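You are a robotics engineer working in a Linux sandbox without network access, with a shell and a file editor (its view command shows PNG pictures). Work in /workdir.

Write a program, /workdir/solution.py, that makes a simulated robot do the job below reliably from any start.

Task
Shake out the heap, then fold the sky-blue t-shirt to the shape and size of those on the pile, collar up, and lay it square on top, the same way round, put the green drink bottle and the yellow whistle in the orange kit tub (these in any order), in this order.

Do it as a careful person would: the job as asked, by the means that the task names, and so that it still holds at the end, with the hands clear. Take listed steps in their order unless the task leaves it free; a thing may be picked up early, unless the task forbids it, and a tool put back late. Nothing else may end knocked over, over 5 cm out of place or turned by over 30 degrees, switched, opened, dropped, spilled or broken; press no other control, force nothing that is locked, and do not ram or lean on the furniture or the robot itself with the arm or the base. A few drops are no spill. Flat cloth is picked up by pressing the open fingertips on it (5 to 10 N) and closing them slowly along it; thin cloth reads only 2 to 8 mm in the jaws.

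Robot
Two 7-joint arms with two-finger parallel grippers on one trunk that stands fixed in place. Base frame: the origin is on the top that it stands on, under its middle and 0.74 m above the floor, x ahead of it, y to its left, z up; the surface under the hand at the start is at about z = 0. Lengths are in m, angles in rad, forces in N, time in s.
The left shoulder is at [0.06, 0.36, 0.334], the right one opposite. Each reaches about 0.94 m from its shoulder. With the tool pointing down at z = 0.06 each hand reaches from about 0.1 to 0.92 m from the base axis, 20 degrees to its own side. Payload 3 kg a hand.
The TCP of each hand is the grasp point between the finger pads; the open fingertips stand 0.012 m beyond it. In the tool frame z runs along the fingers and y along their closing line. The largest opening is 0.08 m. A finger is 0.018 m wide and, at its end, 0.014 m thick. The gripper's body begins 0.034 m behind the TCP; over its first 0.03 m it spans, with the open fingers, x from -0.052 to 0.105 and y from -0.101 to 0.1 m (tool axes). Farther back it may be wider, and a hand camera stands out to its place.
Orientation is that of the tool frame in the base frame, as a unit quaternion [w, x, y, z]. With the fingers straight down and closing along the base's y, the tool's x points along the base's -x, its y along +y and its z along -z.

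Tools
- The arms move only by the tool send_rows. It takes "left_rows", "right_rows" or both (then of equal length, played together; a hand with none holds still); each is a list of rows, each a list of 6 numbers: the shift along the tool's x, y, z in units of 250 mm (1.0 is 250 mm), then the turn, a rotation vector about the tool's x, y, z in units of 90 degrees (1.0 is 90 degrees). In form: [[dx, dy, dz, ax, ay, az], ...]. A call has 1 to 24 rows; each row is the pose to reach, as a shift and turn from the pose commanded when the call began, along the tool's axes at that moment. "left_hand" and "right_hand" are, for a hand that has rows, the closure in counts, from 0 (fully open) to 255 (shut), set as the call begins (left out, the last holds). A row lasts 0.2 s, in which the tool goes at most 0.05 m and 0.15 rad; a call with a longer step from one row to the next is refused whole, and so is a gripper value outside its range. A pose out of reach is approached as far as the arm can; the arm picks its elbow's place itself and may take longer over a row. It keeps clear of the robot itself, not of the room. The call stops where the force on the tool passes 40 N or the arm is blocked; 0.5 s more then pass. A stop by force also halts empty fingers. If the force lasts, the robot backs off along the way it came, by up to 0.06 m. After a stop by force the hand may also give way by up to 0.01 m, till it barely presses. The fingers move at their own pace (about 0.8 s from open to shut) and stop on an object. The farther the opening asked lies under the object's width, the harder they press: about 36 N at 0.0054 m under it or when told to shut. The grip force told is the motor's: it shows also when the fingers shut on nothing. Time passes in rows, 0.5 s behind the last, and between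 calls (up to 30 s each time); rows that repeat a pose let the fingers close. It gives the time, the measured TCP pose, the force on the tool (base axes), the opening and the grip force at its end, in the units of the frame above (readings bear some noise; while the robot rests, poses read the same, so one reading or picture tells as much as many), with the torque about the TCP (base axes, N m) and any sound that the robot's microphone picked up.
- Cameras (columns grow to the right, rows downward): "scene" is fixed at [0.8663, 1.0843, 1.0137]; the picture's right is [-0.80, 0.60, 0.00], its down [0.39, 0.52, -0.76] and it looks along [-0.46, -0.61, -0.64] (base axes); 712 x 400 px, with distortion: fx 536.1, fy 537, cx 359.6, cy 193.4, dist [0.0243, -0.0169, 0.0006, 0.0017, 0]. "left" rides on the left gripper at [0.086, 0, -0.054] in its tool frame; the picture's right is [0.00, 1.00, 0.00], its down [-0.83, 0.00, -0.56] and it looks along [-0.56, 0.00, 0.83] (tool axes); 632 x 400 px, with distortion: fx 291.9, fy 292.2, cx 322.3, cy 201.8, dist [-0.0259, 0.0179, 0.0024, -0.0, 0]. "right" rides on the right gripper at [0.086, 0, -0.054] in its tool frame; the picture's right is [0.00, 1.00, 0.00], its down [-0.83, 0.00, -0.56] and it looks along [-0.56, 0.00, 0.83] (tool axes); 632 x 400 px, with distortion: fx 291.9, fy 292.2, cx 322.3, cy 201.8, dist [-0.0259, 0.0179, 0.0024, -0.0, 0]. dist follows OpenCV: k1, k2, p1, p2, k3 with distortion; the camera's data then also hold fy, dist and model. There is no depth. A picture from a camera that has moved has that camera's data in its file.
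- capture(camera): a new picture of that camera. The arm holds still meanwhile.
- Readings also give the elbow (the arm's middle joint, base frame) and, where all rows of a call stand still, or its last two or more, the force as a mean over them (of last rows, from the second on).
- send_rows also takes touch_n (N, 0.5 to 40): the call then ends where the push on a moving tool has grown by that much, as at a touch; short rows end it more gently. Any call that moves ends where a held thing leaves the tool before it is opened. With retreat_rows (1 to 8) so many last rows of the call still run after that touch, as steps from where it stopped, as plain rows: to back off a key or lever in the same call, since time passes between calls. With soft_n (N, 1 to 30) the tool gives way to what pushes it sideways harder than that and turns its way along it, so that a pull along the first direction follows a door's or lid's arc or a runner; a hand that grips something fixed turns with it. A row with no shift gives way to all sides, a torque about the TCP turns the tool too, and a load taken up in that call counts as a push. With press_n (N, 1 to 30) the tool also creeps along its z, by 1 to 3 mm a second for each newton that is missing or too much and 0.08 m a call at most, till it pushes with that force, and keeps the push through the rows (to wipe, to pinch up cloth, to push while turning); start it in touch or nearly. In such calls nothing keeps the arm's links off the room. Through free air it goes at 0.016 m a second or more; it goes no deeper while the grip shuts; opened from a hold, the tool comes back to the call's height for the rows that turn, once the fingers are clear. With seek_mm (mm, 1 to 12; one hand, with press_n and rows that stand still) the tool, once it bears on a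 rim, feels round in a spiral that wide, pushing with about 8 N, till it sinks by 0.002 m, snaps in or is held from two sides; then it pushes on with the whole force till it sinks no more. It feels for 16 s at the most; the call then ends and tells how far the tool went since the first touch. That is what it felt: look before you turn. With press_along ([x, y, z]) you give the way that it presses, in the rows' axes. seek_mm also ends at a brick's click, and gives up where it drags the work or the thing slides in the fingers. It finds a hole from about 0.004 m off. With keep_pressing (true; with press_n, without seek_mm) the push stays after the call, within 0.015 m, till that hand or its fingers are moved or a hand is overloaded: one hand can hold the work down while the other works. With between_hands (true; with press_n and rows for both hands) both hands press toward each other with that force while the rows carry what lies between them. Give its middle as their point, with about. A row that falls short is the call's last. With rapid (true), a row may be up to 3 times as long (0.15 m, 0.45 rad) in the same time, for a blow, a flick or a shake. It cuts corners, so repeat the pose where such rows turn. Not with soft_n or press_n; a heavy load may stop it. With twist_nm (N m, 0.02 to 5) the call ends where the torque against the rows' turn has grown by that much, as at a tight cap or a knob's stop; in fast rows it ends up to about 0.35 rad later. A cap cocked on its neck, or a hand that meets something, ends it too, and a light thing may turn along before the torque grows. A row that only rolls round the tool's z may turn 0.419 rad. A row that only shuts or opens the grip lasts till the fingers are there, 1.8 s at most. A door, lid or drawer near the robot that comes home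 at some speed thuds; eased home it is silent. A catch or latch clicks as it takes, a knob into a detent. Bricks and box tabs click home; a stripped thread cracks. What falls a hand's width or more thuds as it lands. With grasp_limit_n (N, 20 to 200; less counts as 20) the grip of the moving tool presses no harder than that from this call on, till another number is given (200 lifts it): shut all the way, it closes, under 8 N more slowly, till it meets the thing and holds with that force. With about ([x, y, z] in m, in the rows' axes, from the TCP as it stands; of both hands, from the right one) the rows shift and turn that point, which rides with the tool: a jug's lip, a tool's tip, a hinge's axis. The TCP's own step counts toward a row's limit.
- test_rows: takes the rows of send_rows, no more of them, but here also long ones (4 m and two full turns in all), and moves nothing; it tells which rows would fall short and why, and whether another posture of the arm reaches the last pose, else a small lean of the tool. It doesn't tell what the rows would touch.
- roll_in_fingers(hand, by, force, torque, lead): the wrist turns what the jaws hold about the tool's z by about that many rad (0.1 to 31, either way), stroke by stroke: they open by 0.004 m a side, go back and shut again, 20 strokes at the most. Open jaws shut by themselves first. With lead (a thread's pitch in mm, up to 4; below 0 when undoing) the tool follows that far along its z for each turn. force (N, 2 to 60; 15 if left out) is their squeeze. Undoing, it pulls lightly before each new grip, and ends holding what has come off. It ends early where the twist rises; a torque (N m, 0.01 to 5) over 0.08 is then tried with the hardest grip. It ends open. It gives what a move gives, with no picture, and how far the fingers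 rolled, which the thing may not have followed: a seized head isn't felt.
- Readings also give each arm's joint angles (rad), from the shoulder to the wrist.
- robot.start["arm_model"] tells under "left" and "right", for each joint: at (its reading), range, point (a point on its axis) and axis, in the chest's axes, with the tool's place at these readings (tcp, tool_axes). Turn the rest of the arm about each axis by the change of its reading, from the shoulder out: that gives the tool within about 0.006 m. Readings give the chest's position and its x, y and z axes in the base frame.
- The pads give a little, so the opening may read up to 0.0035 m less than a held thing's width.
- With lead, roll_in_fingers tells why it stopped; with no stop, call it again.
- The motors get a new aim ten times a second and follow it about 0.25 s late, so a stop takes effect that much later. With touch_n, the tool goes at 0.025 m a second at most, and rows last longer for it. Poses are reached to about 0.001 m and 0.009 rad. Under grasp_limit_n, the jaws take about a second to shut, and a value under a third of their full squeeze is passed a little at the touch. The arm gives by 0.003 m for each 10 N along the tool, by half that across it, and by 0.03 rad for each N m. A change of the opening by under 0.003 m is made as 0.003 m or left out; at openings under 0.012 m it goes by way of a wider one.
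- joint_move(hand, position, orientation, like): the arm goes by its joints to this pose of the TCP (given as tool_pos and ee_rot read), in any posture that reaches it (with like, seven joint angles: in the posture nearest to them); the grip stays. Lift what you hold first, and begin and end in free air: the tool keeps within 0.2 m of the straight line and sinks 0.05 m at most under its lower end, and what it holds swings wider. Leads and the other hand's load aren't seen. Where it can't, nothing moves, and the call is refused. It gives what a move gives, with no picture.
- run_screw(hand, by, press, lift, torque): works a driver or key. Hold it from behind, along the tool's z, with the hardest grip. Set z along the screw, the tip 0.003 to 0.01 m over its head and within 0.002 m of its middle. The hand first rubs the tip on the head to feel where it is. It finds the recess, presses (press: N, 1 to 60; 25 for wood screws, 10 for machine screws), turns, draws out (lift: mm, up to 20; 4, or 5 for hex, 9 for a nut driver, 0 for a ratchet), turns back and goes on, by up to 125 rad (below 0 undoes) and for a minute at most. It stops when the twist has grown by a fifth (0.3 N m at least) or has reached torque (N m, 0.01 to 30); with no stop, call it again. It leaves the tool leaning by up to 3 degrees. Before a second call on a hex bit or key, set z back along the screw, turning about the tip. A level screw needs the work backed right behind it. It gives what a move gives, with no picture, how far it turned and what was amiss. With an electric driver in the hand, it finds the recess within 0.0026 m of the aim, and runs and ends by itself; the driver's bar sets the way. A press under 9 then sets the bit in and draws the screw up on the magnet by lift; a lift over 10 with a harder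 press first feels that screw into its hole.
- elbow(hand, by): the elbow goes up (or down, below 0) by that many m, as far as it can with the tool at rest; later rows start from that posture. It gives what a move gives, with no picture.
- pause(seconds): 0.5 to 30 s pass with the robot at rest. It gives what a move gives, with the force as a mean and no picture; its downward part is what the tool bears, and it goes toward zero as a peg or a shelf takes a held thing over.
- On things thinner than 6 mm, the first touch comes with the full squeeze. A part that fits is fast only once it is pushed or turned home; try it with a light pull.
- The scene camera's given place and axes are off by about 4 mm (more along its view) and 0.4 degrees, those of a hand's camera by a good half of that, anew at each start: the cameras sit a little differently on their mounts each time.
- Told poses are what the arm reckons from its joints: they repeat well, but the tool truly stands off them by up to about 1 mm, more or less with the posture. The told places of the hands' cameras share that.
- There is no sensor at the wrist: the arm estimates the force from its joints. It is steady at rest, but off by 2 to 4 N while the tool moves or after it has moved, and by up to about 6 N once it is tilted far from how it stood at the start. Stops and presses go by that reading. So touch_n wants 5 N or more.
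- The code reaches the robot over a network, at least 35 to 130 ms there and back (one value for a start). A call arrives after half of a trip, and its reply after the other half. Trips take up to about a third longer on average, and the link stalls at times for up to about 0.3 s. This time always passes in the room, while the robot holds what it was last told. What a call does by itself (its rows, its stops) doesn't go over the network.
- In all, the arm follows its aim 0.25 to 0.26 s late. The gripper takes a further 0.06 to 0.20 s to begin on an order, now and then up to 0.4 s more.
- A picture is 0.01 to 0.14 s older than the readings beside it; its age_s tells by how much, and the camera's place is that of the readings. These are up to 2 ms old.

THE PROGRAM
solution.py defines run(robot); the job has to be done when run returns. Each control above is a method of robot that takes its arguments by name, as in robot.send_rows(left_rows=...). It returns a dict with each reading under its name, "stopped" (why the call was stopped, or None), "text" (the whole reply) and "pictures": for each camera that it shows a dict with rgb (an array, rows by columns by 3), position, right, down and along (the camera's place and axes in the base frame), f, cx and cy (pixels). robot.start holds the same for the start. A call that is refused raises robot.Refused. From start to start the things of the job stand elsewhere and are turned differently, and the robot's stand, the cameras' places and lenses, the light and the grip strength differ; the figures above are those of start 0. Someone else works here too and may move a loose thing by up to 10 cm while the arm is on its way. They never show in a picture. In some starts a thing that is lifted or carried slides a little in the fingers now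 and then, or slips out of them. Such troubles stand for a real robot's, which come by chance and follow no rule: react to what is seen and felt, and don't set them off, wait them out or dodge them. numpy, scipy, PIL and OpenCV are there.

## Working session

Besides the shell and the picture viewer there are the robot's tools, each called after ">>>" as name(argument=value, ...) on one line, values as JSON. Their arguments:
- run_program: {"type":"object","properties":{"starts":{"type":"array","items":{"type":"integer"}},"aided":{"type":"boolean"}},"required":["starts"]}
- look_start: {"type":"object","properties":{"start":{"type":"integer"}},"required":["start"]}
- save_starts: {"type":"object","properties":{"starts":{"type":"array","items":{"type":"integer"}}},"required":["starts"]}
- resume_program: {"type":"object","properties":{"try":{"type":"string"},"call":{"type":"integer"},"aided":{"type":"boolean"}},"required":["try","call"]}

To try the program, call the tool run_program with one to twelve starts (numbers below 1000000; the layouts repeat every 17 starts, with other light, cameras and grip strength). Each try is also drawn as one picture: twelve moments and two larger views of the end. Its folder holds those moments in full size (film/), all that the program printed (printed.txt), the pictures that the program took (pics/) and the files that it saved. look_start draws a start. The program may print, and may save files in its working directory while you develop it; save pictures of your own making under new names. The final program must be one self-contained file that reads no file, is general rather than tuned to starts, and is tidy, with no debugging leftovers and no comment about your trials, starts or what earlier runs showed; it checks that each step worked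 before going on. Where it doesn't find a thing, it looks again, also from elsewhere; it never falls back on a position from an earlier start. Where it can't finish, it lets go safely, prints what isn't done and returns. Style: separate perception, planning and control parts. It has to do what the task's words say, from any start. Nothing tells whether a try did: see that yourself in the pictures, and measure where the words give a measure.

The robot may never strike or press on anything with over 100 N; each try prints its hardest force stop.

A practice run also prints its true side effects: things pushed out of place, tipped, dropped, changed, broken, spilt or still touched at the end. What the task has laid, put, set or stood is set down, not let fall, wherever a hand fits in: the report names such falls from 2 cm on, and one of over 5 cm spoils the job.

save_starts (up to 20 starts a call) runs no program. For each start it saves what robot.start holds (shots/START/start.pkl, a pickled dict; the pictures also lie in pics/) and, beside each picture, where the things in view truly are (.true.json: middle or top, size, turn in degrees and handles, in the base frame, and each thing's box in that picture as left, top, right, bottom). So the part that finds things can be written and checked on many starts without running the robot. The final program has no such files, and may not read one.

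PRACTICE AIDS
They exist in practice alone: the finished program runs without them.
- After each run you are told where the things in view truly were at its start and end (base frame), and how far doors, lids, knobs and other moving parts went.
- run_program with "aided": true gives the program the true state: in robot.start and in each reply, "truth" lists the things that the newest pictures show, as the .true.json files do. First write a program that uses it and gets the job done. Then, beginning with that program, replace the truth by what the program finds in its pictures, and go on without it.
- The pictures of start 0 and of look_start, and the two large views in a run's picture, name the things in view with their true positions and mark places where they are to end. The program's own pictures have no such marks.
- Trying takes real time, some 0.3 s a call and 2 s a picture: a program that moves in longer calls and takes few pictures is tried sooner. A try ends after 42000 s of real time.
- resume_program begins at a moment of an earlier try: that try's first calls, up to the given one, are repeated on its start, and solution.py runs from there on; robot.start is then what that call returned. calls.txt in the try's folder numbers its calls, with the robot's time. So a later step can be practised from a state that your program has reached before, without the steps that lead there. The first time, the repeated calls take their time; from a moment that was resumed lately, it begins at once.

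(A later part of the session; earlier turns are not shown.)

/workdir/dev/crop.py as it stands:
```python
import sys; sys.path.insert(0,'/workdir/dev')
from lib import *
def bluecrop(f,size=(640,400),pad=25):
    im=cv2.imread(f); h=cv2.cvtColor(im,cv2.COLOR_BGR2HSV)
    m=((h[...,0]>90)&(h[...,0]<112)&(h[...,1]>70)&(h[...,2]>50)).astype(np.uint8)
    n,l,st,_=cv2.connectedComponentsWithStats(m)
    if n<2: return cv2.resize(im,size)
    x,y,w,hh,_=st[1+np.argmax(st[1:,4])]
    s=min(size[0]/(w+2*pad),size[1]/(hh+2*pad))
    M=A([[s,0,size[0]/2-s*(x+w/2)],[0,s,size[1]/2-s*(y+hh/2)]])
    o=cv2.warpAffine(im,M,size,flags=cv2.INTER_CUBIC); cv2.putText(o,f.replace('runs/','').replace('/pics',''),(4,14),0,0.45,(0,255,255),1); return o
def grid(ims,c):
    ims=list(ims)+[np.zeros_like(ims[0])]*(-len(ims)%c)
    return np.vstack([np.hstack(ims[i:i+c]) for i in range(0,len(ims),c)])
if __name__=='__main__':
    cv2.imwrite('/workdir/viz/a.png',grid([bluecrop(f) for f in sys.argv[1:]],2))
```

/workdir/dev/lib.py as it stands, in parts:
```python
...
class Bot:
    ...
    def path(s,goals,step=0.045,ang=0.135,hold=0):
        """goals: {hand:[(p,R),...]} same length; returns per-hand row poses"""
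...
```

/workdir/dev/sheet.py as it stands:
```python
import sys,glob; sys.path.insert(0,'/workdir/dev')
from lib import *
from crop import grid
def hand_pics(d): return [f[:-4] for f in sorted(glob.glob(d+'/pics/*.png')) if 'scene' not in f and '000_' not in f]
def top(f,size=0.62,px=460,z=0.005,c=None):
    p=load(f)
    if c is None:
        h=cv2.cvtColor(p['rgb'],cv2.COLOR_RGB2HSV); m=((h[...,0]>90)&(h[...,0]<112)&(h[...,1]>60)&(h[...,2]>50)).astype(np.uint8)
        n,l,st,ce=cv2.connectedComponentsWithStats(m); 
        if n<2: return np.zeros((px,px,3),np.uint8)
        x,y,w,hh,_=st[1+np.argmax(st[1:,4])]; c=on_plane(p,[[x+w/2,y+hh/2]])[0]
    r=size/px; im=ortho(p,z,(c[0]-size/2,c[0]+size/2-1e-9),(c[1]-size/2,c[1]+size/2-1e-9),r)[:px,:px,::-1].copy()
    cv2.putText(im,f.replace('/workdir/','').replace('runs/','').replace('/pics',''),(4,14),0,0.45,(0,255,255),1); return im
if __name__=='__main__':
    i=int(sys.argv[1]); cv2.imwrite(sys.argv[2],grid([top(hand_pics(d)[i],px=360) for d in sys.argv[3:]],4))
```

View /workdir/runs/010_start6/film.png

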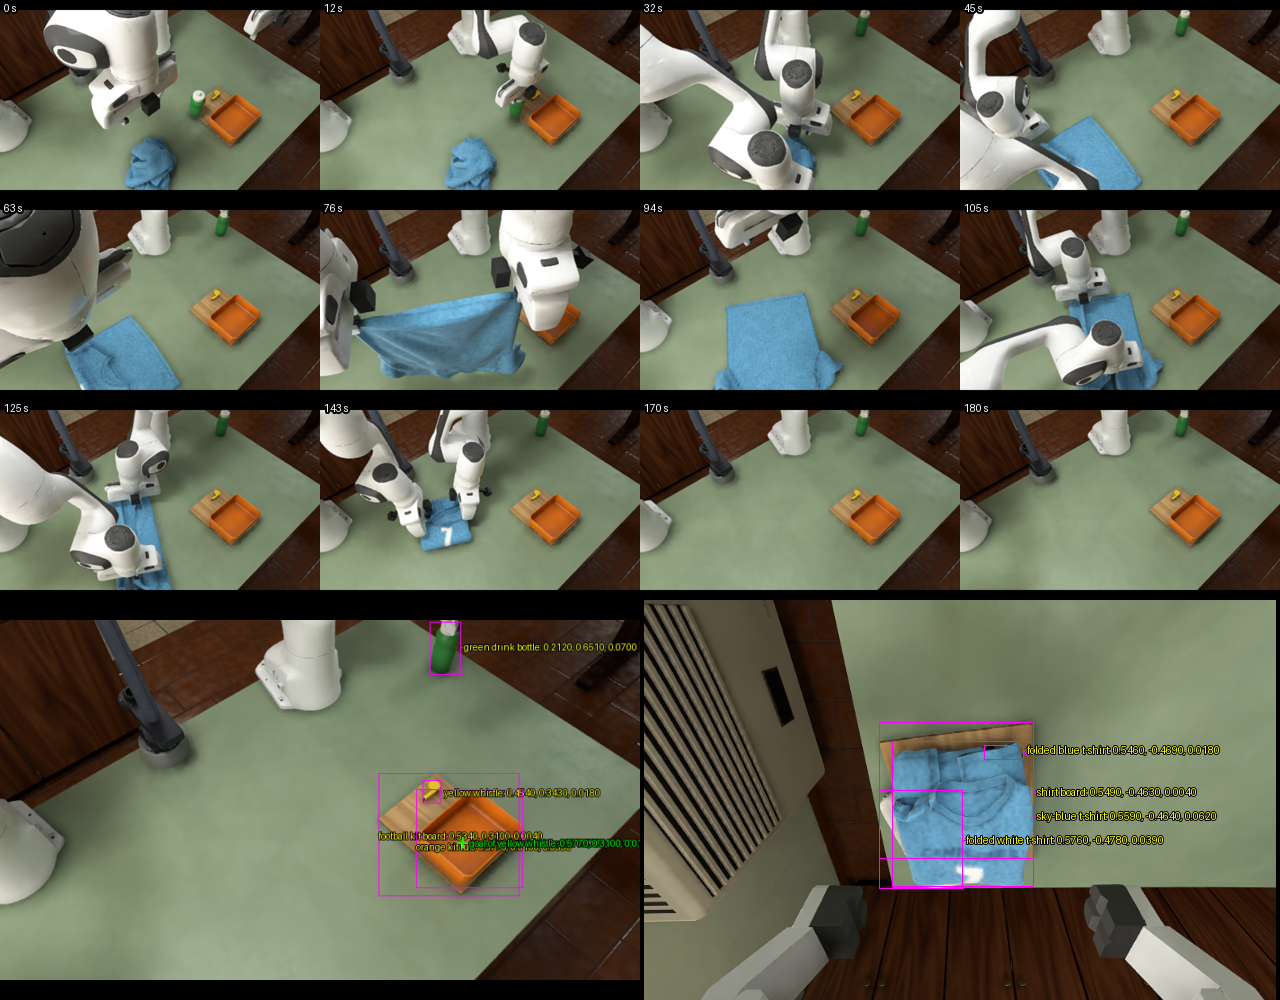

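```bash
cd /workdir; sed -n '/plan_folding_site/,$p' runs/010_start6/log.txt | grep -v "stops so far" | cut -c1-215 | head -150
```

```text
  >> plan_folding_site Frame(origin=array([0.26, 0.05]), angle=np.float64(-0.49315599424197076))
[22] look/travel t=28.4 real=111 L=[0.372 0.462 0.33 ] F=[ 1 -1  1] g=0.08 R=[ 0.579 -0.037  0.364] F=[0 1 0] g=0.08
[23] capture right shirt/look/picture
  >> farthest_corners [(array([0.447, 0.063]), array([ 0.505, -0.863])), (array([ 0.567, -0.15 ]), array([0.011, 1.   ]))]
  >> plan_first_site (Frame(origin=array([0.46, 0.08]), angle=np.float64(-1.5707963267948966)), 1)
[24] pinch/hover/travel t=31.8 real=125 L=[0.465 0.039 0.13 ] F=[-1 -1 -2] g=0.05 R=[ 0.567 -0.12   0.129] F=[ 1 -1  2] g=0.05
[25] _shake_out/_hang_and_lay/g/pinch t=33.3 real=164 L=[0.466 0.038 0.017] F=[-1  2 10] g=0.0498 R=[ 0.567 -0.12   0.015] F=[-2  2  8] g=0.0498
         h0 [0.434, -0.04, 0.001] h1 [0.506, -0.032, 0.001] s2 [0.563, -0.133, 0.001] s3 [0.459, 0.04, 0.001] n [0.597, -0.058, 0.005] open 0.2 top 0.092
[26] _hang_and_lay/g/pinch/squeeze t=36.1 real=351 L=[0.465 0.037 0.017] F=[-1 -3 12] g=0.0057 R=[ 0.568 -0.12   0.015] F=[0 1 8] g=0.005
         h0 [0.434, -0.039, 0.001] h1 [0.507, -0.033, 0.001] s2 [0.572, -0.127, 0.008] s3 [0.461, 0.045, 0.007] n [0.598, -0.06, 0.005] open 0.18 top 0.091
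  >> pinch True
[27] spread/_shake_out/_hang_and_lay t=38.4 real=479 L=[0.275 0.027 0.401] F=[ 2  0 -1] g=0.0055 R=[0.649 0.025 0.4  ] F=[-2  0  2] g=0.0047
         h0 [0.317, -0.021, 0.119] h1 [0.61, 0.051, 0.147] s2 [0.66, 0.025, 0.394] s3 [0.266, 0.027, 0.391] n [0.445, 0.04, 0.289] open 0.17 top 0.414
[28] spread/_shake_out/_hang_and_lay t=40.5 real=573 L=[0.25  0.026 0.402] F=[ 5  0 -1] g=0.0055 R=[0.674 0.026 0.4  ] F=[-7  0  1] g=0.0047 STOP=stopped in row 7 (left hand): the force on the tool changed by as muc
         h0 [0.313, 0.017, 0.132] h1 [0.601, 0.02, 0.15] s2 [0.684, 0.026, 0.393] s3 [0.241, 0.026, 0.392] n [0.449, 0.026, 0.305] open 0.14 top 0.41
[29] spread/_shake_out/_hang_and_lay t=44.5 real=773 L=[ 0.256 -0.218  0.019] F=[4 2 9] g=0.0055 R=[ 0.67  -0.22   0.016] F=[-3  1  2] g=0.0047
         h0 [0.302, 0.033, 0.007] h1 [0.616, 0.014, 0.007] s2 [0.681, -0.22, 0.01] s3 [0.247, -0.218, 0.009] n [0.452, -0.128, 0.006] open 0.59 top 0.034
[30] spread/_shake_out/let_go/squeeze t=46.8 real=892 L=[ 0.253 -0.219  0.018] F=[ 0 -2  6] g=0.0393 R=[ 0.67  -0.218  0.016] F=[0 1 0] g=0.0398
         h0 [0.301, 0.033, 0.006] h1 [0.616, 0.005, 0.007] s2 [0.659, -0.226, 0.012] s3 [0.246, -0.207, 0.008] n [0.447, -0.128, 0.006] open 0.63 top 0.033
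[31] spread/_shake_out/let_go t=48.1 real=950 L=[ 0.253 -0.219  0.066] F=[ 1  0 -1] g=0.0395 R=[ 0.669 -0.219  0.066] F=[0 1 1] g=0.0398
         h0 [0.301, 0.033, 0.006] h1 [0.616, 0.005, 0.007] s2 [0.662, -0.235, 0.014] s3 [0.247, -0.212, 0.017] n [0.448, -0.128, 0.006] open 0.64 top 0.038
[32] look/travel t=52.3 real=980 L=[0.37  0.46  0.331] F=[-1  0 -1] g=0.0795 R=[ 0.536 -0.082  0.533] F=[ 0  0 -1] g=0.0798
         h0 [0.301, 0.033, 0.006] h1 [0.616, 0.005, 0.007] s2 [0.662, -0.235, 0.014] s3 [0.247, -0.211, 0.017] n [0.448, -0.128, 0.006] open 0.64 top 0.037
[33] capture right shirt/look/picture
  >> find_hem [array([0.62 , 0.006]), array([0.307, 0.032])]
  >> fit_flat_shirt None
  >> shows_print False
[34] pinch/hover/travel t=55.8 real=994 L=[ 0.604 -0.007  0.129] F=[-1 -1  1] g=0.034 R=[0.322 0.017 0.127] F=[-2  0  2] g=0.034
[35] _lay_by_hem/_hang_and_lay/g/pinch t=57.6 real=1022 L=[ 0.605 -0.007  0.015] F=[0 0 2] g=0.034 R=[0.323 0.018 0.016] F=[-2  0  2] g=0.034 STOP=stopped in row 5 (right hand): the force on the tool passed its limi
         h0 [0.3, 0.034, 0.005] h1 [0.618, 0.004, 0.006] s2 [0.662, -0.235, 0.014] s3 [0.247, -0.212, 0.017] n [0.448, -0.128, 0.006] open 0.64 top 0.038
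  >> pinch False
[36] _hang_and_lay/set_down/let_go/squeeze t=58.7 real=1053 L=[ 0.605 -0.007  0.015] F=[0 0 3] g=0.04 R=[0.323 0.018 0.015] F=[-2  1  3] g=0.04
         h0 [0.3, 0.031, 0.006] h1 [0.618, 0.001, 0.006] s2 [0.662, -0.235, 0.014] s3 [0.247, -0.212, 0.017] n [0.448, -0.128, 0.006] open 0.63 top 0.037
[37] _lay_by_hem/_hang_and_lay/set_down/let_go t=59.7 real=1074 L=[ 0.605 -0.007  0.064] F=[0 0 0] g=0.04 R=[0.323 0.018 0.064] F=[0 0 0] g=0.04
         h0 [0.299, 0.034, 0.005] h1 [0.619, 0.003, 0.003] s2 [0.662, -0.235, 0.014] s3 [0.247, -0.212, 0.017] n [0.448, -0.128, 0.006] open 0.64 top 0.038
[38] look/travel t=63.2 real=1086 L=[0.369 0.459 0.329] F=[ 0  0 -2] g=0.08 R=[ 0.521 -0.181  0.533] F=[0 0 0] g=0.08
[39] capture right shirt/look/picture
  >> find_hem [array([0.62 , 0.003]), array([0.304, 0.031])]
  >> fit_flat_shirt None
  >> shows_print False
[40] pinch/hover/travel t=67.3 real=1103 L=[ 0.606 -0.009  0.128] F=[ 2 -1  0] g=0.0345 R=[0.316 0.016 0.129] F=[-2  1  2] g=0.0338
[41] _lay_by_hem/_hang_and_lay/g/pinch t=68.8 real=1124 L=[ 0.606 -0.01   0.014] F=[0 1 8] g=0.0345 R=[0.317 0.017 0.014] F=[-3 -6 25] g=0.0343
         h0 [0.3, 0.033, 0.007] h1 [0.618, 0.002, 0.006] s2 [0.662, -0.235, 0.014] s3 [0.247, -0.212, 0.017] n [0.448, -0.128, 0.006] open 0.63 top 0.037
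[42] _lay_by_hem/_hang_and_lay/g/pinch t=69.6 real=1146 L=[ 0.606 -0.01   0.014] F=[0 1 8] g=0.0345 R=[0.316 0.016 0.015] F=[-2  0  4] g=0.0338
         h0 [0.299, 0.033, 0.006] h1 [0.618, 0.002, 0.006] s2 [0.662, -0.235, 0.014] s3 [0.247, -0.212, 0.017] n [0.448, -0.128, 0.006] open 0.63 top 0.038
[43] _lay_by_hem/_hang_and_lay/g/pinch t=70.3 real=1168 L=[ 0.606 -0.01   0.014] F=[0 1 8] g=0.0345 R=[0.316 0.017 0.015] F=[-2 -1  4] g=0.0338
[44] _lay_by_hem/_hang_and_lay/g/pinch t=71.1 real=1191 L=[ 0.606 -0.01   0.014] F=[0 1 8] g=0.0345 R=[0.317 0.017 0.015] F=[-2 -2  9] g=0.0338
         h0 [0.299, 0.033, 0.007] h1 [0.618, 0.002, 0.006] s2 [0.662, -0.235, 0.014] s3 [0.247, -0.212, 0.017] n [0.448, -0.128, 0.006] open 0.63 top 0.038
[45] _hang_and_lay/g/pinch/squeeze t=72.7 real=1244 L=[ 0.605 -0.026  0.014] F=[-1  1 10] g=0.0027 R=[0.315 0.    0.015] F=[0 2 6] g=0.0035
         h0 [0.298, 0.003, 0.008] h1 [0.613, -0.026, 0.008] s2 [0.662, -0.235, 0.014] s3 [0.247, -0.212, 0.017] n [0.448, -0.127, 0.006] open 0.6 top 0.037
  >> pinch True
[46] spread/_lay_by_hem/_hang_and_lay t=76.0 real=1346 L=[0.595 0.034 0.479] F=[ 0  0 -2] g=0.0027 R=[ 0.458 -0.222  0.478] F=[-1  0  1] g=0.0035
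         h0 [0.448, -0.235, 0.472] h1 [0.598, 0.041, 0.473] s2 [0.618, 0.076, 0.127] s3 [0.381, -0.23, 0.159] n [0.512, -0.094, 0.063] open 0.15 top 0.484
[47] spread/_lay_by_hem/_hang_and_lay t=81.2 real=1480 L=[0.356 0.163 0.017] F=[-1  0  2] g=0.0027 R=[ 0.219 -0.092  0.016] F=[-1  0  4] g=0.0035
         h0 [0.209, -0.106, 0.009] h1 [0.359, 0.17, 0.01] s2 [0.657, 0.067, 0.002] s3 [0.456, -0.283, 0.012] n [0.59, -0.119, 0.004] open 0.86 top 0.04
[48] spread/_lay_by_hem/comb_off t=82.8 real=1527 L=[0.314 0.186 0.036] F=[ 0 -1  0] g=0.0118 R=[ 0.176 -0.07   0.035] F=[ 0 -1  1] g=0.0115
         h0 [0.164, -0.084, 0.025] h1 [0.314, 0.193, 0.024] s2 [0.621, 0.092, 0.003] s3 [0.413, -0.27, 0.013] n [0.589, -0.13, 0.005] open 0.91 top 0.038
[49] look/travel t=88.4 real=1626 L=[0.37  0.46  0.328] F=[-1 -1 -1] g=0.0795 R=[ 0.51  -0.044  0.533] F=[-1  0  0] g=0.08
         h0 [0.15, -0.079, 0.002] h1 [0.306, 0.204, 0.005] s2 [0.621, 0.092, 0.003] s3 [0.413, -0.27, 0.013] n [0.589, -0.13, 0.004] open 0.92 top 0.037
[50] capture right shirt/look/picture
[51] look/travel t=89.9 real=1633 L=[0.37  0.46  0.328] F=[ 0 -1 -1] g=0.0795 R=[ 0.49  -0.034  0.614] F=[ 0  0 -1] g=0.08
[52] capture right shirt/look/picture
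[53] survey/travel t=91.7 real=1640 L=[0.346 0.409 0.534] F=[ 1 -3  0] g=0.0795 R=[ 0.346 -0.251  0.533] F=[ 1 -1  2] g=0.08
[54] capture left spread/shirt/survey/picture
[55] capture right spread/shirt/survey/picture
[56] look/travel t=94.0 real=1651 L=[0.426 0.006 0.533] F=[0 0 1] g=0.0795 R=[ 0.37  -0.46   0.327] F=[-1  3  1] g=0.08
[57] capture left shirt/look/picture
  >> find_hem [array([0.306, 0.2  ]), array([ 0.153, -0.082])]
  >> fit_flat_shirt Frame(origin=array([0.235, 0.061]), angle=np.float64(-0.515137748103748))
  >> shows_print False
  >> side_points [array([ 0.164, -0.089]), array([ 0.399, -0.281])]
[58] pinch/hover/travel t=97.1 real=1663 L=[ 0.172 -0.077  0.129] F=[-2  0  0] g=0.034 R=[ 0.406 -0.268  0.128] F=[-1 -2  1] g=0.0335
[59] fold/_turn_over/g/pinch t=98.6 real=1686 L=[ 0.172 -0.078  0.014] F=[-1  2 18] g=0.0345 R=[ 0.407 -0.268  0.015] F=[-3  1 16] g=0.0333
         h0 [0.15, -0.08, 0.002] h1 [0.306, 0.204, 0.005] s2 [0.621, 0.092, 0.003] s3 [0.413, -0.265, 0.006] n [0.589, -0.13, 0.004] open 0.92 top 0.032
[60] fold/_turn_over/g/pinch t=99.4 real=1708 L=[ 0.171 -0.077  0.014] F=[0 0 3] g=0.0343 R=[ 0.407 -0.268  0.015] F=[-3  2  7] g=0.0333
[61] fold/_turn_over/g/pinch t=100.1 real=1732 L=[ 0.172 -0.077  0.014] F=[-1  1  8] g=0.0343 R=[ 0.407 -0.268  0.015] F=[-2  2 10] g=0.0335
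[62] _turn_over/g/pinch/squeeze t=101.7 real=1784 L=[ 0.18  -0.063  0.015] F=[ 0 -4  7] g=0.0025 R=[ 0.415 -0.254  0.015] F=[-2 -4 13] g=0.0035
         h0 [0.165, -0.056, 0.013] h1 [0.3, 0.199, 0.006] s2 [0.617, 0.094, 0.003] s3 [0.42, -0.256, 0.008] n [0.589, -0.13, 0.004] open 0.9 top 0.032
  >> pinch True
[63] fold/_turn_over t=103.8 real=1851 L=[0.221 0.01  0.019] F=[-2  0  4] g=0.0027 R=[ 0.506 -0.091  0.019] F=[ 0 -1  3] g=0.0035
         h0 [0.206, 0.017, 0.017] h1 [0.3, 0.199, 0.005] s2 [0.617, 0.094, 0.003] s3 [0.511, -0.093, 0.012] n [0.592, -0.127, 0.004] open 0.72 top 0.037
[64] fold/_turn_over/comb_off t=105.4 real=1900 L=[0.243 0.051 0.039] F=[-1  1 -1] g=0.0118 R=[ 0.529 -0.049  0.039] F=[-1  0  1] g=0.0115
         h0 [0.223, 0.05, 0.018] h1 [0.318, 0.219, 0.004] s2 [0.618, 0.097, 0.001] s3 [0.533, -0.051, 0.033] n [0.606, -0.108, 0.004] open 0.7 top 0.047
[65] look/travel t=109.2 real=1937 L=[0.37  0.46  0.329] F=[0 0 0] g=0.08 R=[ 0.484 -0.038  0.534] F=[ 0  0 -1] g=0.0795
         h0 [0.223, 0.049, 0.017] h1 [0.318, 0.219, 0.004] s2 [0.618, 0.097, 0.001] s3 [0.54, -0.046, 0.021] n [0.606, -0.108, 0.004] open 0.7 top 0.035
[66] capture right shirt/look/picture
  >> side_points [array([0.335, 0.213]), array([0.612, 0.115])]
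[67] pinch/hover/travel t=111.0 real=1945 L=[0.371 0.403 0.298] F=[0 0 0] g=0.0338 R=[ 0.505 -0.015  0.473] F=[-1  2  1] g=0.0343
[68] pinch/hover/travel t=112.3 real=1950 L=[0.328 0.2   0.131] F=[0 1 0] g=0.0338
[69] pinch/hover/travel t=113.1 real=1953 R=[ 0.51  -0.013  0.466] F=[ 1  1 -1] g=0.0343
[70] g/pinch/hover/travel/_repose t=117.6 real=1967 R=[0.606 0.103 0.19 ] F=[ 0 -1  2] g=0.0343 joint_move
[71] pinch/hover/travel t=119.1 real=1973 R=[0.605 0.103 0.13 ] F=[-2 -1  2] g=0.0343
[72] fold/_turn_over/g/pinch t=121.3 real=2000 L=[0.327 0.2   0.014] F=[-1  0  9] g=0.0338 R=[0.606 0.104 0.015] F=[-1  2  7] g=0.0343
         h0 [0.223, 0.049, 0.017] h1 [0.318, 0.218, 0.006] s2 [0.619, 0.102, 0.001] s3 [0.54, -0.046, 0.021] n [0.606, -0.108, 0.004] open 0.7 top 0.035
[73] _turn_over/g/pinch/squeeze t=122.9 real=2042 L=[0.319 0.186 0.015] F=[1 2 8] g=0.0025 R=[0.598 0.09  0.016] F=[-1  0  8] g=0.0057
         h0 [0.223, 0.052, 0.017] h1 [0.312, 0.19, 0.018] s2 [0.608, 0.086, 0.001] s3 [0.54, -0.046, 0.02] n [0.606, -0.108, 0.004] open 0.68 top 0.035
  >> pinch True
[74] fold/_turn_over t=125.5 real=2115 L=[0.262 0.086 0.021] F=[ 0 -1  0] g=0.0025 R=[ 0.49 -0.1   0.02] F=[0 1 4] g=0.005
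         h0 [0.218, 0.045, 0.017] h1 [0.255, 0.091, 0.024] s2 [0.499, -0.104, 0.007] s3 [0.53, -0.061, 0.018] n [0.605, -0.109, 0.004] open 0.48 top 0.043
[75] fold/_turn_over/comb_off t=127.2 real=2174 L=[0.239 0.044 0.041] F=[1 0 0] g=0.0115 R=[ 0.465 -0.142  0.039] F=[0 1 1] g=0.012
         h0 [0.203, 0.018, 0.017] h1 [0.236, 0.051, 0.043] s2 [0.475, -0.143, 0.026] s3 [0.516, -0.091, 0.017] n [0.588, -0.143, 0.004] open 0.49 top 0.048
[76] look/travel t=131.7 real=2227 L=[0.37 0.46 0.33] F=[0 0 0] g=0.08 R=[ 0.483 -0.037  0.534] F=[ 1 -1  0] g=0.08
         h0 [0.203, 0.018, 0.017] h1 [0.221, 0.043, 0.015] s2 [0.469, -0.141, 0.022] s3 [0.516, -0.09, 0.017] n [0.588, -0.143, 0.004] open 0.49 top 0.041
[77] capture right shirt/look/picture
  >> bounding_box Box(frame=Frame(origin=array([ 0.407, -0.053]), angle=np.float64(-0.49122296681616895)), size=array([0.181, 0.431]))
[78] pinch/hover/travel t=134.6 real=2237 L=[ 0.617 -0.079  0.129] F=[ 1 -1 -1] g=0.0335 R=[ 0.519 -0.199  0.13 ] F=[-2  2  2] g=0.0335
[79] fold/_turn_over/g/pinch t=136.1 real=2262 L=[ 0.616 -0.08   0.017] F=[ 2 -1  2] g=0.0335 R=[ 0.519 -0.199  0.018] F=[0 2 9] g=0.0335
         h0 [0.203, 0.018, 0.017] h1 [0.221, 0.043, 0.015] s2 [0.473, -0.141, 0.022] s3 [0.519, -0.088, 0.017] n [0.587, -0.143, 0.005] open 0.5 top 0.041
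[80] fold/_turn_over/g/pinch t=136.9 real=2281 L=[ 0.617 -0.08   0.016] F=[0 1 4] g=0.0338 R=[ 0.519 -0.199  0.018] F=[0 2 9] g=0.0335
         h0 [0.203, 0.018, 0.017] h1 [0.221, 0.043, 0.015] s2 [0.474, -0.141, 0.023] s3 [0.519, -0.088, 0.017] n [0.587, -0.143, 0.005] open 0.5 top 0.041
[81] fold/_turn_over/g/pinch t=137.6 real=2303 L=[ 0.617 -0.08   0.016] F=[0 1 7] g=0.0338 R=[ 0.519 -0.199  0.018] F=[0 1 9] g=0.0335
[82] _turn_over/g/pinch/squeeze t=139.2 real=2358 L=[ 0.603 -0.072  0.016] F=[ 4 -2  7] g=0.0022 R=[ 0.505 -0.192  0.019] F=[0 1 7] g=0.0037
         h0 [0.206, 0.016, 0.017] h1 [0.224, 0.042, 0.015] s2 [0.473, -0.141, 0.023] s3 [0.519, -0.089, 0.017] n [0.575, -0.133, 0.002] open 0.48 top 0.042
  >> pinch True
[83] fold/_turn_over t=142.7 real=2497 L=[0.294 0.093 0.025] F=[ 1 -1  1] g=0.0022 R=[ 0.249 -0.053  0.025] F=[ 0 -1  8] g=0.0035
         h0 [0.202, 0.016, 0.016] h1 [0.219, 0.042, 0.014] s2 [0.371, -0.034, 0.016] s3 [0.315, 0.026, 0.019] n [0.29, 0.025, 0.02] open 0.26 top 0.047
[84] fold/_turn_over/comb_off t=144.4 real=2570 L=[0.252 0.116 0.045] F=[ 0 -1 -1] g=0.0123 R=[ 0.206 -0.031  0.042] F=[ 0 -1  0] g=0.0118
         h0 [0.177, 0.035, 0.015] h1 [0.203, 0.059, 0.014] s2 [0.344, -0.039, 0.015] s3 [0.297, 0.028, 0.022] n [0.263, 0.034, 0.027] open 0.27 top 0.046
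[85] look/travel t=149.6 real=2645 L=[0.381 0.001 0.335] F=[0 1 0] g=0.08 R=[ 0.367 -0.459  0.329] F=[-1  2  0] g=0.08
         h0 [0.178, 0.035, 0.014] h1 [0.203, 0.059, 0.014] s2 [0.344, -0.039, 0.015] s3 [0.298, 0.028, 0.021] n [0.263, 0.036, 0.028] open 0.27 top 0.046
[86] capture left shirt/look/picture
  >> bounding_box Box(frame=Frame(origin=array([ 0.285, -0.   ]), angle=np.float64(-0.6343467604944522)), size=array([0.19 , 0.218]))
[87] pinch/hover/travel t=151.8 real=2656 R=[ 0.316 -0.11   0.129] F=[0 1 1] g=0.04
[88] stack/_pull/g/pinch t=153.4 real=2687 R=[ 0.317 -0.11   0.019] F=[-2  0 15] g=0.04
         h0 [0.177, 0.034, 0.016] h1 [0.202, 0.058, 0.014] s2 [0.342, -0.042, 0.014] s3 [0.296, 0.026, 0.022] n [0.261, 0.035, 0.029] open 0.26 top 0.048
[89] stack/_pull/g/pinch t=154.1 real=2719 R=[ 0.317 -0.11   0.02 ] F=[-3  1 10] g=0.04
         h0 [0.177, 0.034, 0.015] h1 [0.202, 0.058, 0.014] s2 [0.342, -0.042, 0.014] s3 [0.296, 0.026, 0.022] n [0.261, 0.035, 0.029] open 0.26 top 0.047
[90] _pull/g/pinch/squeeze t=155.7 real=2781 R=[ 0.302 -0.099  0.02 ] F=[-1 -2 11] g=0.0063
         h0 [0.177, 0.034, 0.015] h1 [0.203, 0.059, 0.014] s2 [0.339, -0.042, 0.014] s3 [0.296, 0.026, 0.022] n [0.26, 0.036, 0.029] open 0.25 top 0.046
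  >> pinch True
[91] stack/_pull t=161.2 real=3007 R=[ 0.52  -0.465  0.089] F=[-1  2  3] g=0.0057
         h0 [0.344, -0.415, 0.012] h1 [0.347, -0.379, 0.012] s2 [0.507, -0.395, 0.065] s3 [0.44, -0.359, 0.048] n [0.374, -0.378, 0.02] open 0.24 top 0.095
[92] stack/_pull t=163.0 real=3084 R=[ 0.631 -0.517  0.074] F=[-2 -1  4] g=0.0057
         h0 [0.433, -0.497, 0.042] h1 [0.428, -0.462, 0.05] s2 [0.601, -0.45, 0.062] s3 [0.523, -0.431, 0.067] n [0.459, -0.457, 0.065] open 0.25 top 0.092
[93] stack/_pull/comb_off t=164.7 real=3157 R=[ 0.679 -0.509  0.094] F=[0 0 0] g=0.0118
         h0 [0.461, -0.518, 0.061] h1 [0.454, -0.485, 0.062] s2 [0.624, -0.447, 0.062] s3 [0.545, -0.44, 0.067] n [0.486, -0.475, 0.065] open 0.27 top 0.091
[94] look/travel t=166.8 real=3174 L=[0.37  0.461 0.33 ] F=[1 0 0] g=0.08 R=[ 0.623 -0.459  0.364] F=[-1 -1  2] g=0.08
[95] capture right shirt/look/picture
  >> bounding_box Box(frame=Frame(origin=array([ 0.565, -0.461]), angle=np.float64(0.22458251097757698)), size=array([0.19 , 0.224]))
[96] pinch/hover/travel t=168.9 real=3183 R=[ 0.484 -0.544  0.156] F=[-1  0  1] g=0.04
[97] _nudge/_pull/g/pinch t=170.3 real=3213 R=[ 0.485 -0.545  0.067] F=[-1  1  2] g=0.04
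         h0 [0.461, -0.519, 0.063] h1 [0.454, -0.485, 0.062] s2 [0.624, -0.447, 0.062] s3 [0.545, -0.44, 0.067] n [0.486, -0.475, 0.065] open 0.27 top 0.09
[98] _nudge/_pull/g/pinch t=171.0 real=3240 R=[ 0.485 -0.545  0.066] F=[-2  1  6] g=0.04
         h0 [0.462, -0.52, 0.063] h1 [0.454, -0.485, 0.062] s2 [0.624, -0.447, 0.062] s3 [0.545, -0.44, 0.067] n [0.486, -0.475, 0.065] open 0.27 top 0.089
[99] _pull/g/pinch/squeeze t=172.6 real=3322 R=[ 0.503 -0.541  0.066] F=[-3  0  4] g=0.0035
         h0 [0.488, -0.527, 0.059] h1 [0.455, -0.486, 0.063] s2 [0.624, -0.448, 0.062] s3 [0.545, -0.44, 0.067] n [0.486, -0.474, 0.066] open 0.27 top 0.09
  >> pinch True
[100] stack/_nudge/_pull t=173.6 real=3362 R=[ 0.485 -0.535  0.074] F=[1 0 2] g=0.0035
         h0 [0.471, -0.518, 0.067] h1 [0.449, -0.481, 0.061] s2 [0.623, -0.448, 0.061] s3 [0.543, -0.439, 0.068] n [0.48, -0.469, 0.065] open 0.27 top 0.091
[101] stack/_nudge/_pull/comb_off t=175.1 real=3421 R=[ 0.439 -0.546  0.093] F=[-2  0  1] g=0.0115
```

```bash
cd /workdir; cat > dev/seq.py <<'E'
"""One row of top views for each run: every picture after the pile was found."""
import sys,glob,re; sys.path.insert(0,'/workdir/dev')
from sheet import *
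def shirt_pics(d):
    caps=[l for l in open(d+'/log.txt') if re.match(r'\[\d+\] capture',l)]
    return [f for f,l in zip(hand_pics(d),caps) if 'shirt' in l.split()[-1]]
if __name__=='__main__':
    n=int(sys.argv[2]); px=1560//n; rows=[]
    for d in sys.argv[3:]:
        ims=[top(f,px=px) for f in shirt_pics(d)[1:n+1]]
        rows+=ims+[np.zeros((px,px,3),np.uint8)]*(n-len(ims))
    cv2.imwrite(sys.argv[1],grid(rows,n))
E
grep capture runs/010_start6/log.txt; ls runs/010_start6/pics | grep png | tr '\n' ' '; python3 dev/seq.py viz/a.png 7 runs/010_start{3,6,8,12,16,1,2}
```

```text
[2] capture left <module>/survey/picture
[3] capture right <module>/survey/picture
[5] capture left item/look/picture
[9] capture left park_bottle/_transfer/picture
[18] capture left park_bottle/survey/picture
[19] capture right park_bottle/survey/picture
[21] capture right pile/look/picture
[23] capture right shirt/look/picture
[33] capture right shirt/look/picture
[39] capture right shirt/look/picture
[50] capture right shirt/look/picture
[52] capture right shirt/look/picture
[54] capture left spread/shirt/survey/picture
[55] capture right spread/shirt/survey/picture
[57] capture left shirt/look/picture
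[66] capture right shirt/look/picture
[77] capture right shirt/look/picture
[86] capture left shirt/look/picture
[95] capture right shirt/look/picture
[103] capture right shirt/look/picture
000_left.png 000_right.png 000_scene.png 002_left.png 003_right.png 005_left.png 010_left.png 021_left.png 022_right.png 025_right.png 027_right.png 041_right.png 049_right.png 064_right.png 066_right.png 068_left.png 069_right.png 072_left.png 083_right.png 097_right.png 108_left.png 119_right.png 128_right.png 
```

View /workdir/viz/a.png

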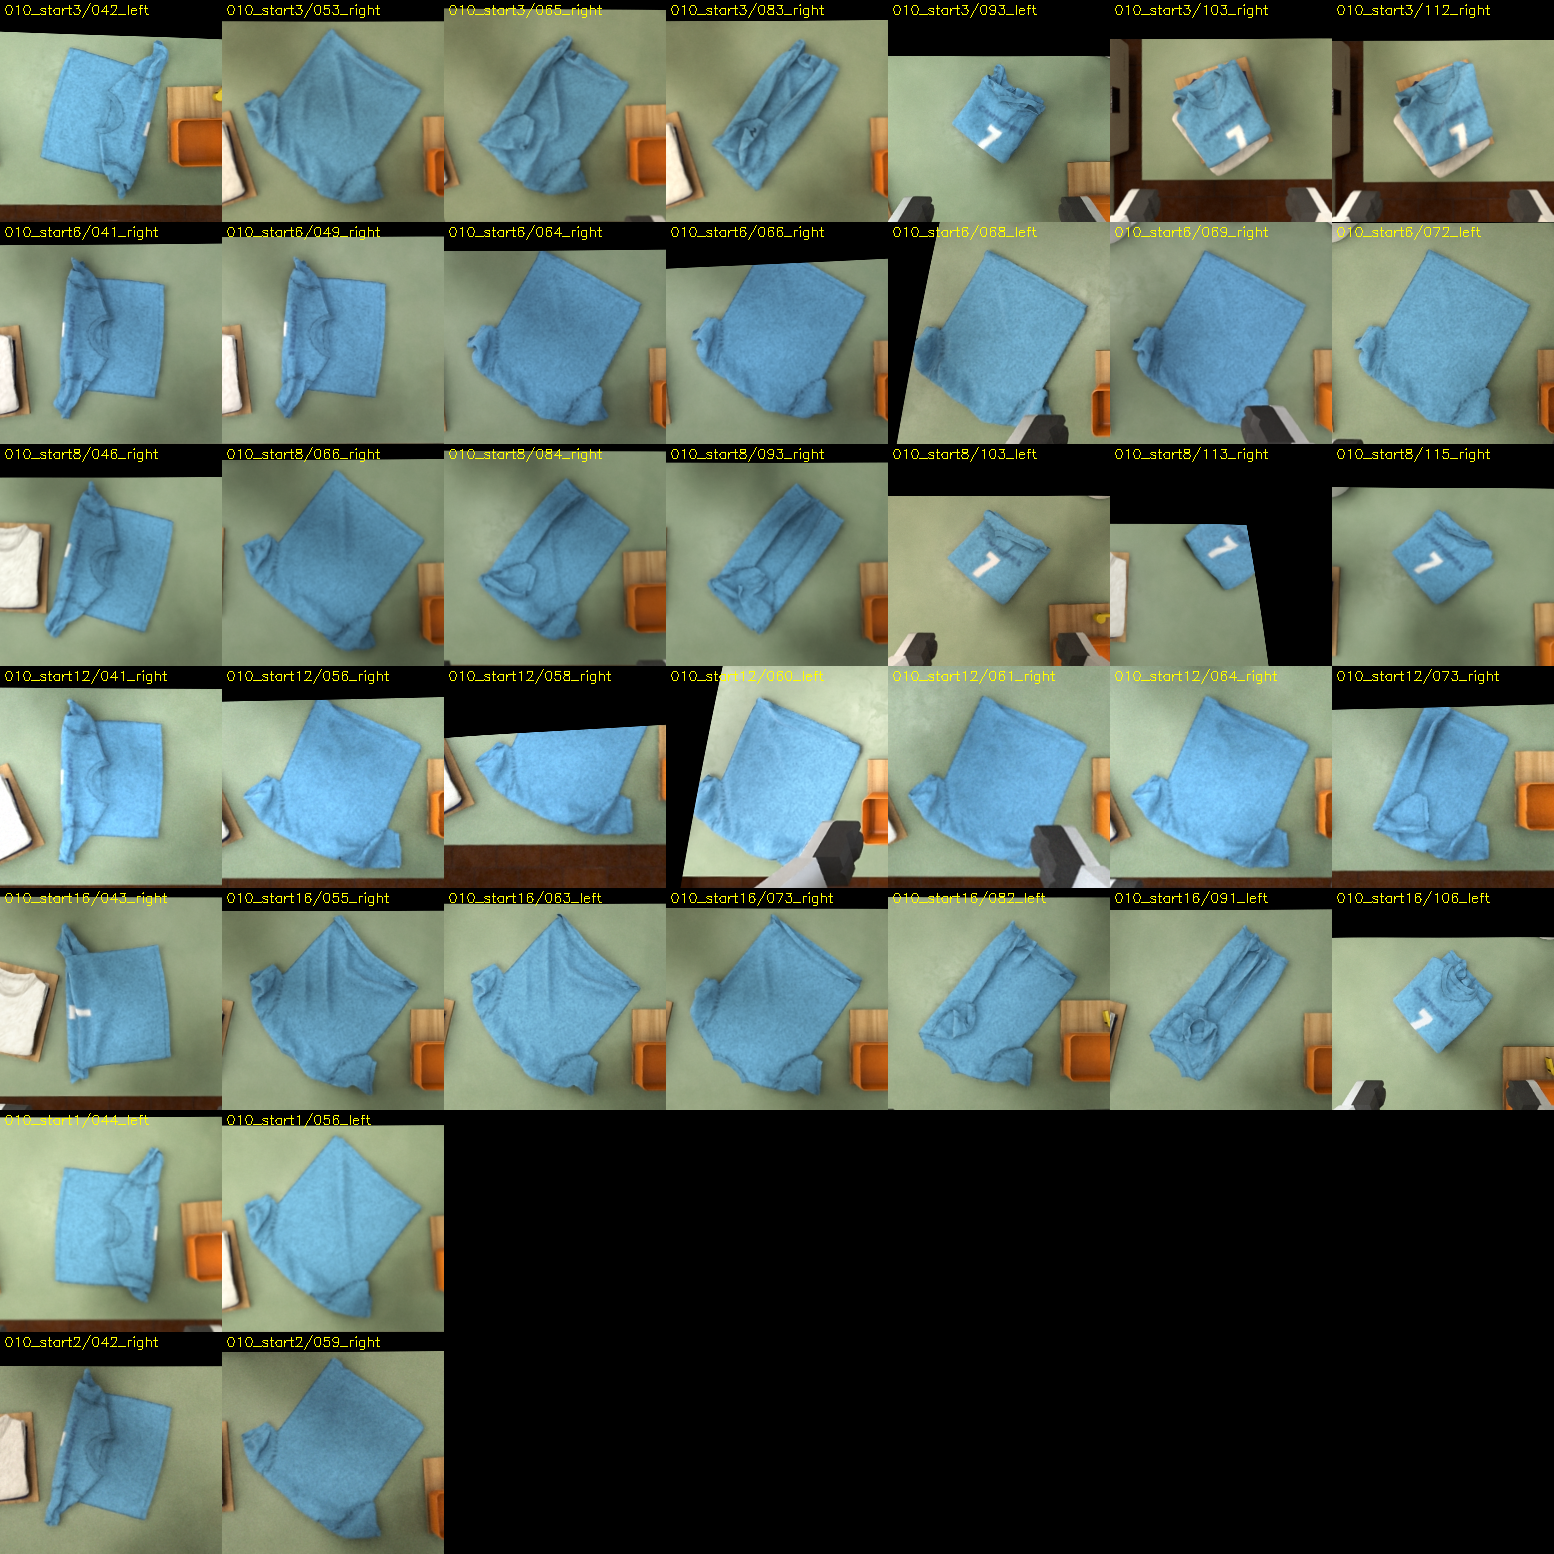

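```bash
cd /workdir; ls runs/010_start2 runs/010_start2/film | head -40; head -c 1500 runs/010_start2/calls.txt; echo; grep -l press_n runs/*/calls.txt | head; ls runs | sed 's/_start.*//' | uniq -c; cat dev/kin.py; cat dev/mock.py
```

```text
runs/010_start2:
calls.txt
film
film.png
log.txt
pics
printed.txt
solution.py
truth.pkl

runs/010_start2/film:
00_0s.png
01_12s.png
02_17s.png
03_27s.png
04_40s.png
05_52s.png
06_58s.png
07_69s.png
08_85s.png
09_96s.png
10_102s.png
11_109s.png
1 2.0 s send_rows
2 2.0 s capture
3 2.1 s capture
4 4.4 s send_rows
5 4.5 s capture
6 6.5 s send_rows
7 6.6 s test_rows
8 8.6 s send_rows
9 8.7 s capture
10 9.7 s send_rows
11 11.6 s send_rows
12 13.4 s send_rows
13 17.1 s send_rows
14 20.9 s send_rows
15 22.3 s send_rows
16 23.3 s send_rows
17 25.2 s send_rows
18 25.3 s capture
19 25.4 s capture
20 27.5 s send_rows
21 27.6 s capture
22 29.8 s send_rows
23 29.9 s capture
24 33.2 s send_rows
25 34.8 s send_rows
26 37.8 s send_rows
27 40.3 s send_rows
28 42.4 s send_rows
29 46.3 s send_rows
30 47.7 s send_rows
31 48.7 s send_rows
32 52.4 s send_rows
33 52.4 s capture
34 57.0 s send_rows
35 57.7 s send_rows
36 63.2 s joint_move
37 64.9 s send_rows
38 66.3 s send_rows
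39 67.9 s send_rows
40 68.6 s send_rows
41 70.2 s send_rows
42 72.8 s send_rows
43 77.0 s send_rows
44 78.6 s send_rows
45 81.7 s send_rows
46 81.7 s capture
47 84.7 s send_rows
48 86.7 s send_rows
49 87.5 s send_rows
50 88.2 s send_rows
51 89.8 s send_rows
52 92.1 s send_rows
53 93.1 s send_rows
54 95.8 s send_rows
55 98.0 s send_rows
56 99.5 s send_rows
57 102.2 s send_rows
58 103.2 s send_rows
59 104.1 s send_rows
60 105.6 s send_rows
61 108.7 s send_rows

      1 002
      2 003
     12 004
     12 005
      1 006
      1 007
     12 008
      8 009
     12 010
import pickle, numpy as np
from scipy.spatial.transform import Rotation as Rot
A=np.array
def rod(a,t):
    K=A([[0,-a[2],a[1]],[a[2],0,-a[0]],[-a[1],a[0],0]]); return np.eye(3)+np.sin(t)*K+(1-np.cos(t))*K@K
class Kin:
    def __init__(s,m,chest=(0,0,0.334)):
        s.at=A(m['at']); s.lo,s.hi=A(m['range']).T; s.pt=A(m['point'])+chest; s.ax=A(m['axis']); s.ax/=np.linalg.norm(s.ax,axis=1)[:,None]
        s.tcp=A(m['tcp'])+chest; u,_,v=np.linalg.svd(A(m['tool_axes']).T); s.R0=u@v
    def fk(s,q):
        R=np.eye(3); t=np.zeros(3); P=[];W=[]
        for i in range(7):
            P.append(R@s.pt[i]+t); W.append(R@s.ax[i])
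            Q=rod(s.ax[i],q[i]-s.at[i]); t=t+R@(s.pt[i]-Q@s.pt[i]); R=R@Q
        return R@s.tcp+t,R@s.R0,A(P),A(W)
    def ik(s,p,R,q,it=60):
        q=A(q,float); mid=(s.lo+s.hi)/2; half=(s.hi-s.lo)/2
        for k in range(it):
            x,Q,P,W=s.fk(q); e=np.r_[p-x,0.3*Rot.from_matrix(R@Q.T).as_rotvec()]
            if np.linalg.norm(e)<3e-4 and k>3: break
            J=np.vstack([np.cross(W,x-P).T,0.3*W.T])
            free=np.ones(7)
            for _ in range(2):
                Jf=J*free; Ji=Jf.T@np.linalg.inv(Jf@Jf.T+1e-4*np.eye(6))
                u=(q-mid)/half; g=-0.3*u**7; g[2]-=0.05*q[2]
                dq=Ji@e+(np.eye(7)-Ji@Jf)@(g*free)*(k<10)
                free=free*~(((q>=s.hi-1e-6)&(dq>0))|((q<=s.lo+1e-6)&(dq<0)))
            dq*=min(1,0.3/np.abs(dq).max()+1e-9) if np.abs(dq).max()>0 else 1
            q=np.clip(q+dq,s.lo,s.hi)
        x,Q,_,_=s.fk(q)
        return q,np.linalg.norm(p-x),Rot.from_matrix(R@Q.T).magnitude()
def kins(s=0):
    d=pickle.load(open(f'/workdir/shots/{s}/start.pkl','rb'))
    return {h:Kin(d['arm_model'][h]) for h in ('left','right')}
if __name__=='__main__':
    import sys; sys.path.insert(0,'/workdir/dev')
    from lib import down
    K=kins(0)['right']
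    for pitch in (-0.6,-0.3,0,0.3,0.6,0.9):
        out=[]
        for z in (0.012,0.07,0.15,0.3,0.45,0.55,0.65):
            ok=[]
            for rs in (np.arange(0.5,1.0,0.01),np.arange(0.5,0.05,-0.01)):
                q=A([0,0.2,0,2.0,0,0.8,0.]); last=None
                for r in rs:
                    q,e,a=K.ik(A([0.06+r,-0.36,z]),down(0,pitch),q)
                    if e>0.002 or a>0.01: break
                    last=r
                ok.append(last)
            out.append('z%.2f:%s-%s'%(z,*['%.2f'%x if x else '--' for x in ok[::-1]]))
        print(pitch,' '.join(out))
"""Kinematic stand-in for the robot: checks step sizes and reach only."""
import sys,os,pickle,json; sys.path.insert(0,'/workdir/dev')
from lib import *
from kin import Kin
class Refused(Exception): pass
class Mock:
    Refused=Refused
    def __init__(s,k):
        s.start=pickle.load(open(f'/workdir/shots/{k}/start.pkl','rb')); s.truth=json.load(open(f'/workdir/shots/{k}/pics/000_scene.true.json'))['things']
        s.start['truth']=s.truth; s.t=0; s.K={h:Kin(s.start['arm_model'][h]) for h in ('left','right')}; s.q={h:s.K[h].at.copy() for h in s.K}
        s.P={h:s.K[h].fk(s.q[h])[:2] for h in s.K}; s.bad=[]; s.n=0
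    def reply(s):
        r={'stopped':None,'text':'','t':round(s.t,1),'truth':s.truth,'pictures':s.start['pictures']}
        for h in s.K:
            q=Rot.from_matrix(s.P[h][1]).as_quat(); r.update({h+'_tool_pos':list(np.round(s.P[h][0],4).tolist()),h+'_ee_rot':[q[3],*q[:3]],h+'_force':[0,0,0],h+'_finger_gap':0.004})
        return r
    def send_rows(s,rapid=False,**kw):
        s.n+=1
        for h in s.K:
            rows=kw.get(h+'_rows')
            if rows is None: continue
            assert 1<=len(rows)<=24
            p0,R0=s.P[h]; n=len(rows)
            for i,r in enumerate(rows):
                p=p0+R0@A(r[:3])*0.25; R=R0@Rot.from_rotvec(A(r[3:])*np.pi/2).as_matrix(); f=3 if rapid else 1
                assert np.linalg.norm(p-s.P[h][0])<=0.05*f and Rot.from_matrix(R.T@s.P[h][1]).magnitude()<=0.15*f,(s.n,h,i)
                s.q[h],e,a=s.K[h].ik(p,R,s.q[h]); s.P[h]=(p,R)
                rad=np.linalg.norm((p-SH[h])[:2])
                if e>0.002 or a>0.02: s.bad.append((s.n,h,i,np.round(p,2).tolist(),round(e,3),round(a,2),round(rad,2)))
        s.t+=0.2*n+0.6
        return s.reply()
    def capture(s,camera): return s.reply()
    def pause(s,seconds): s.t+=seconds; return s.reply()
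```

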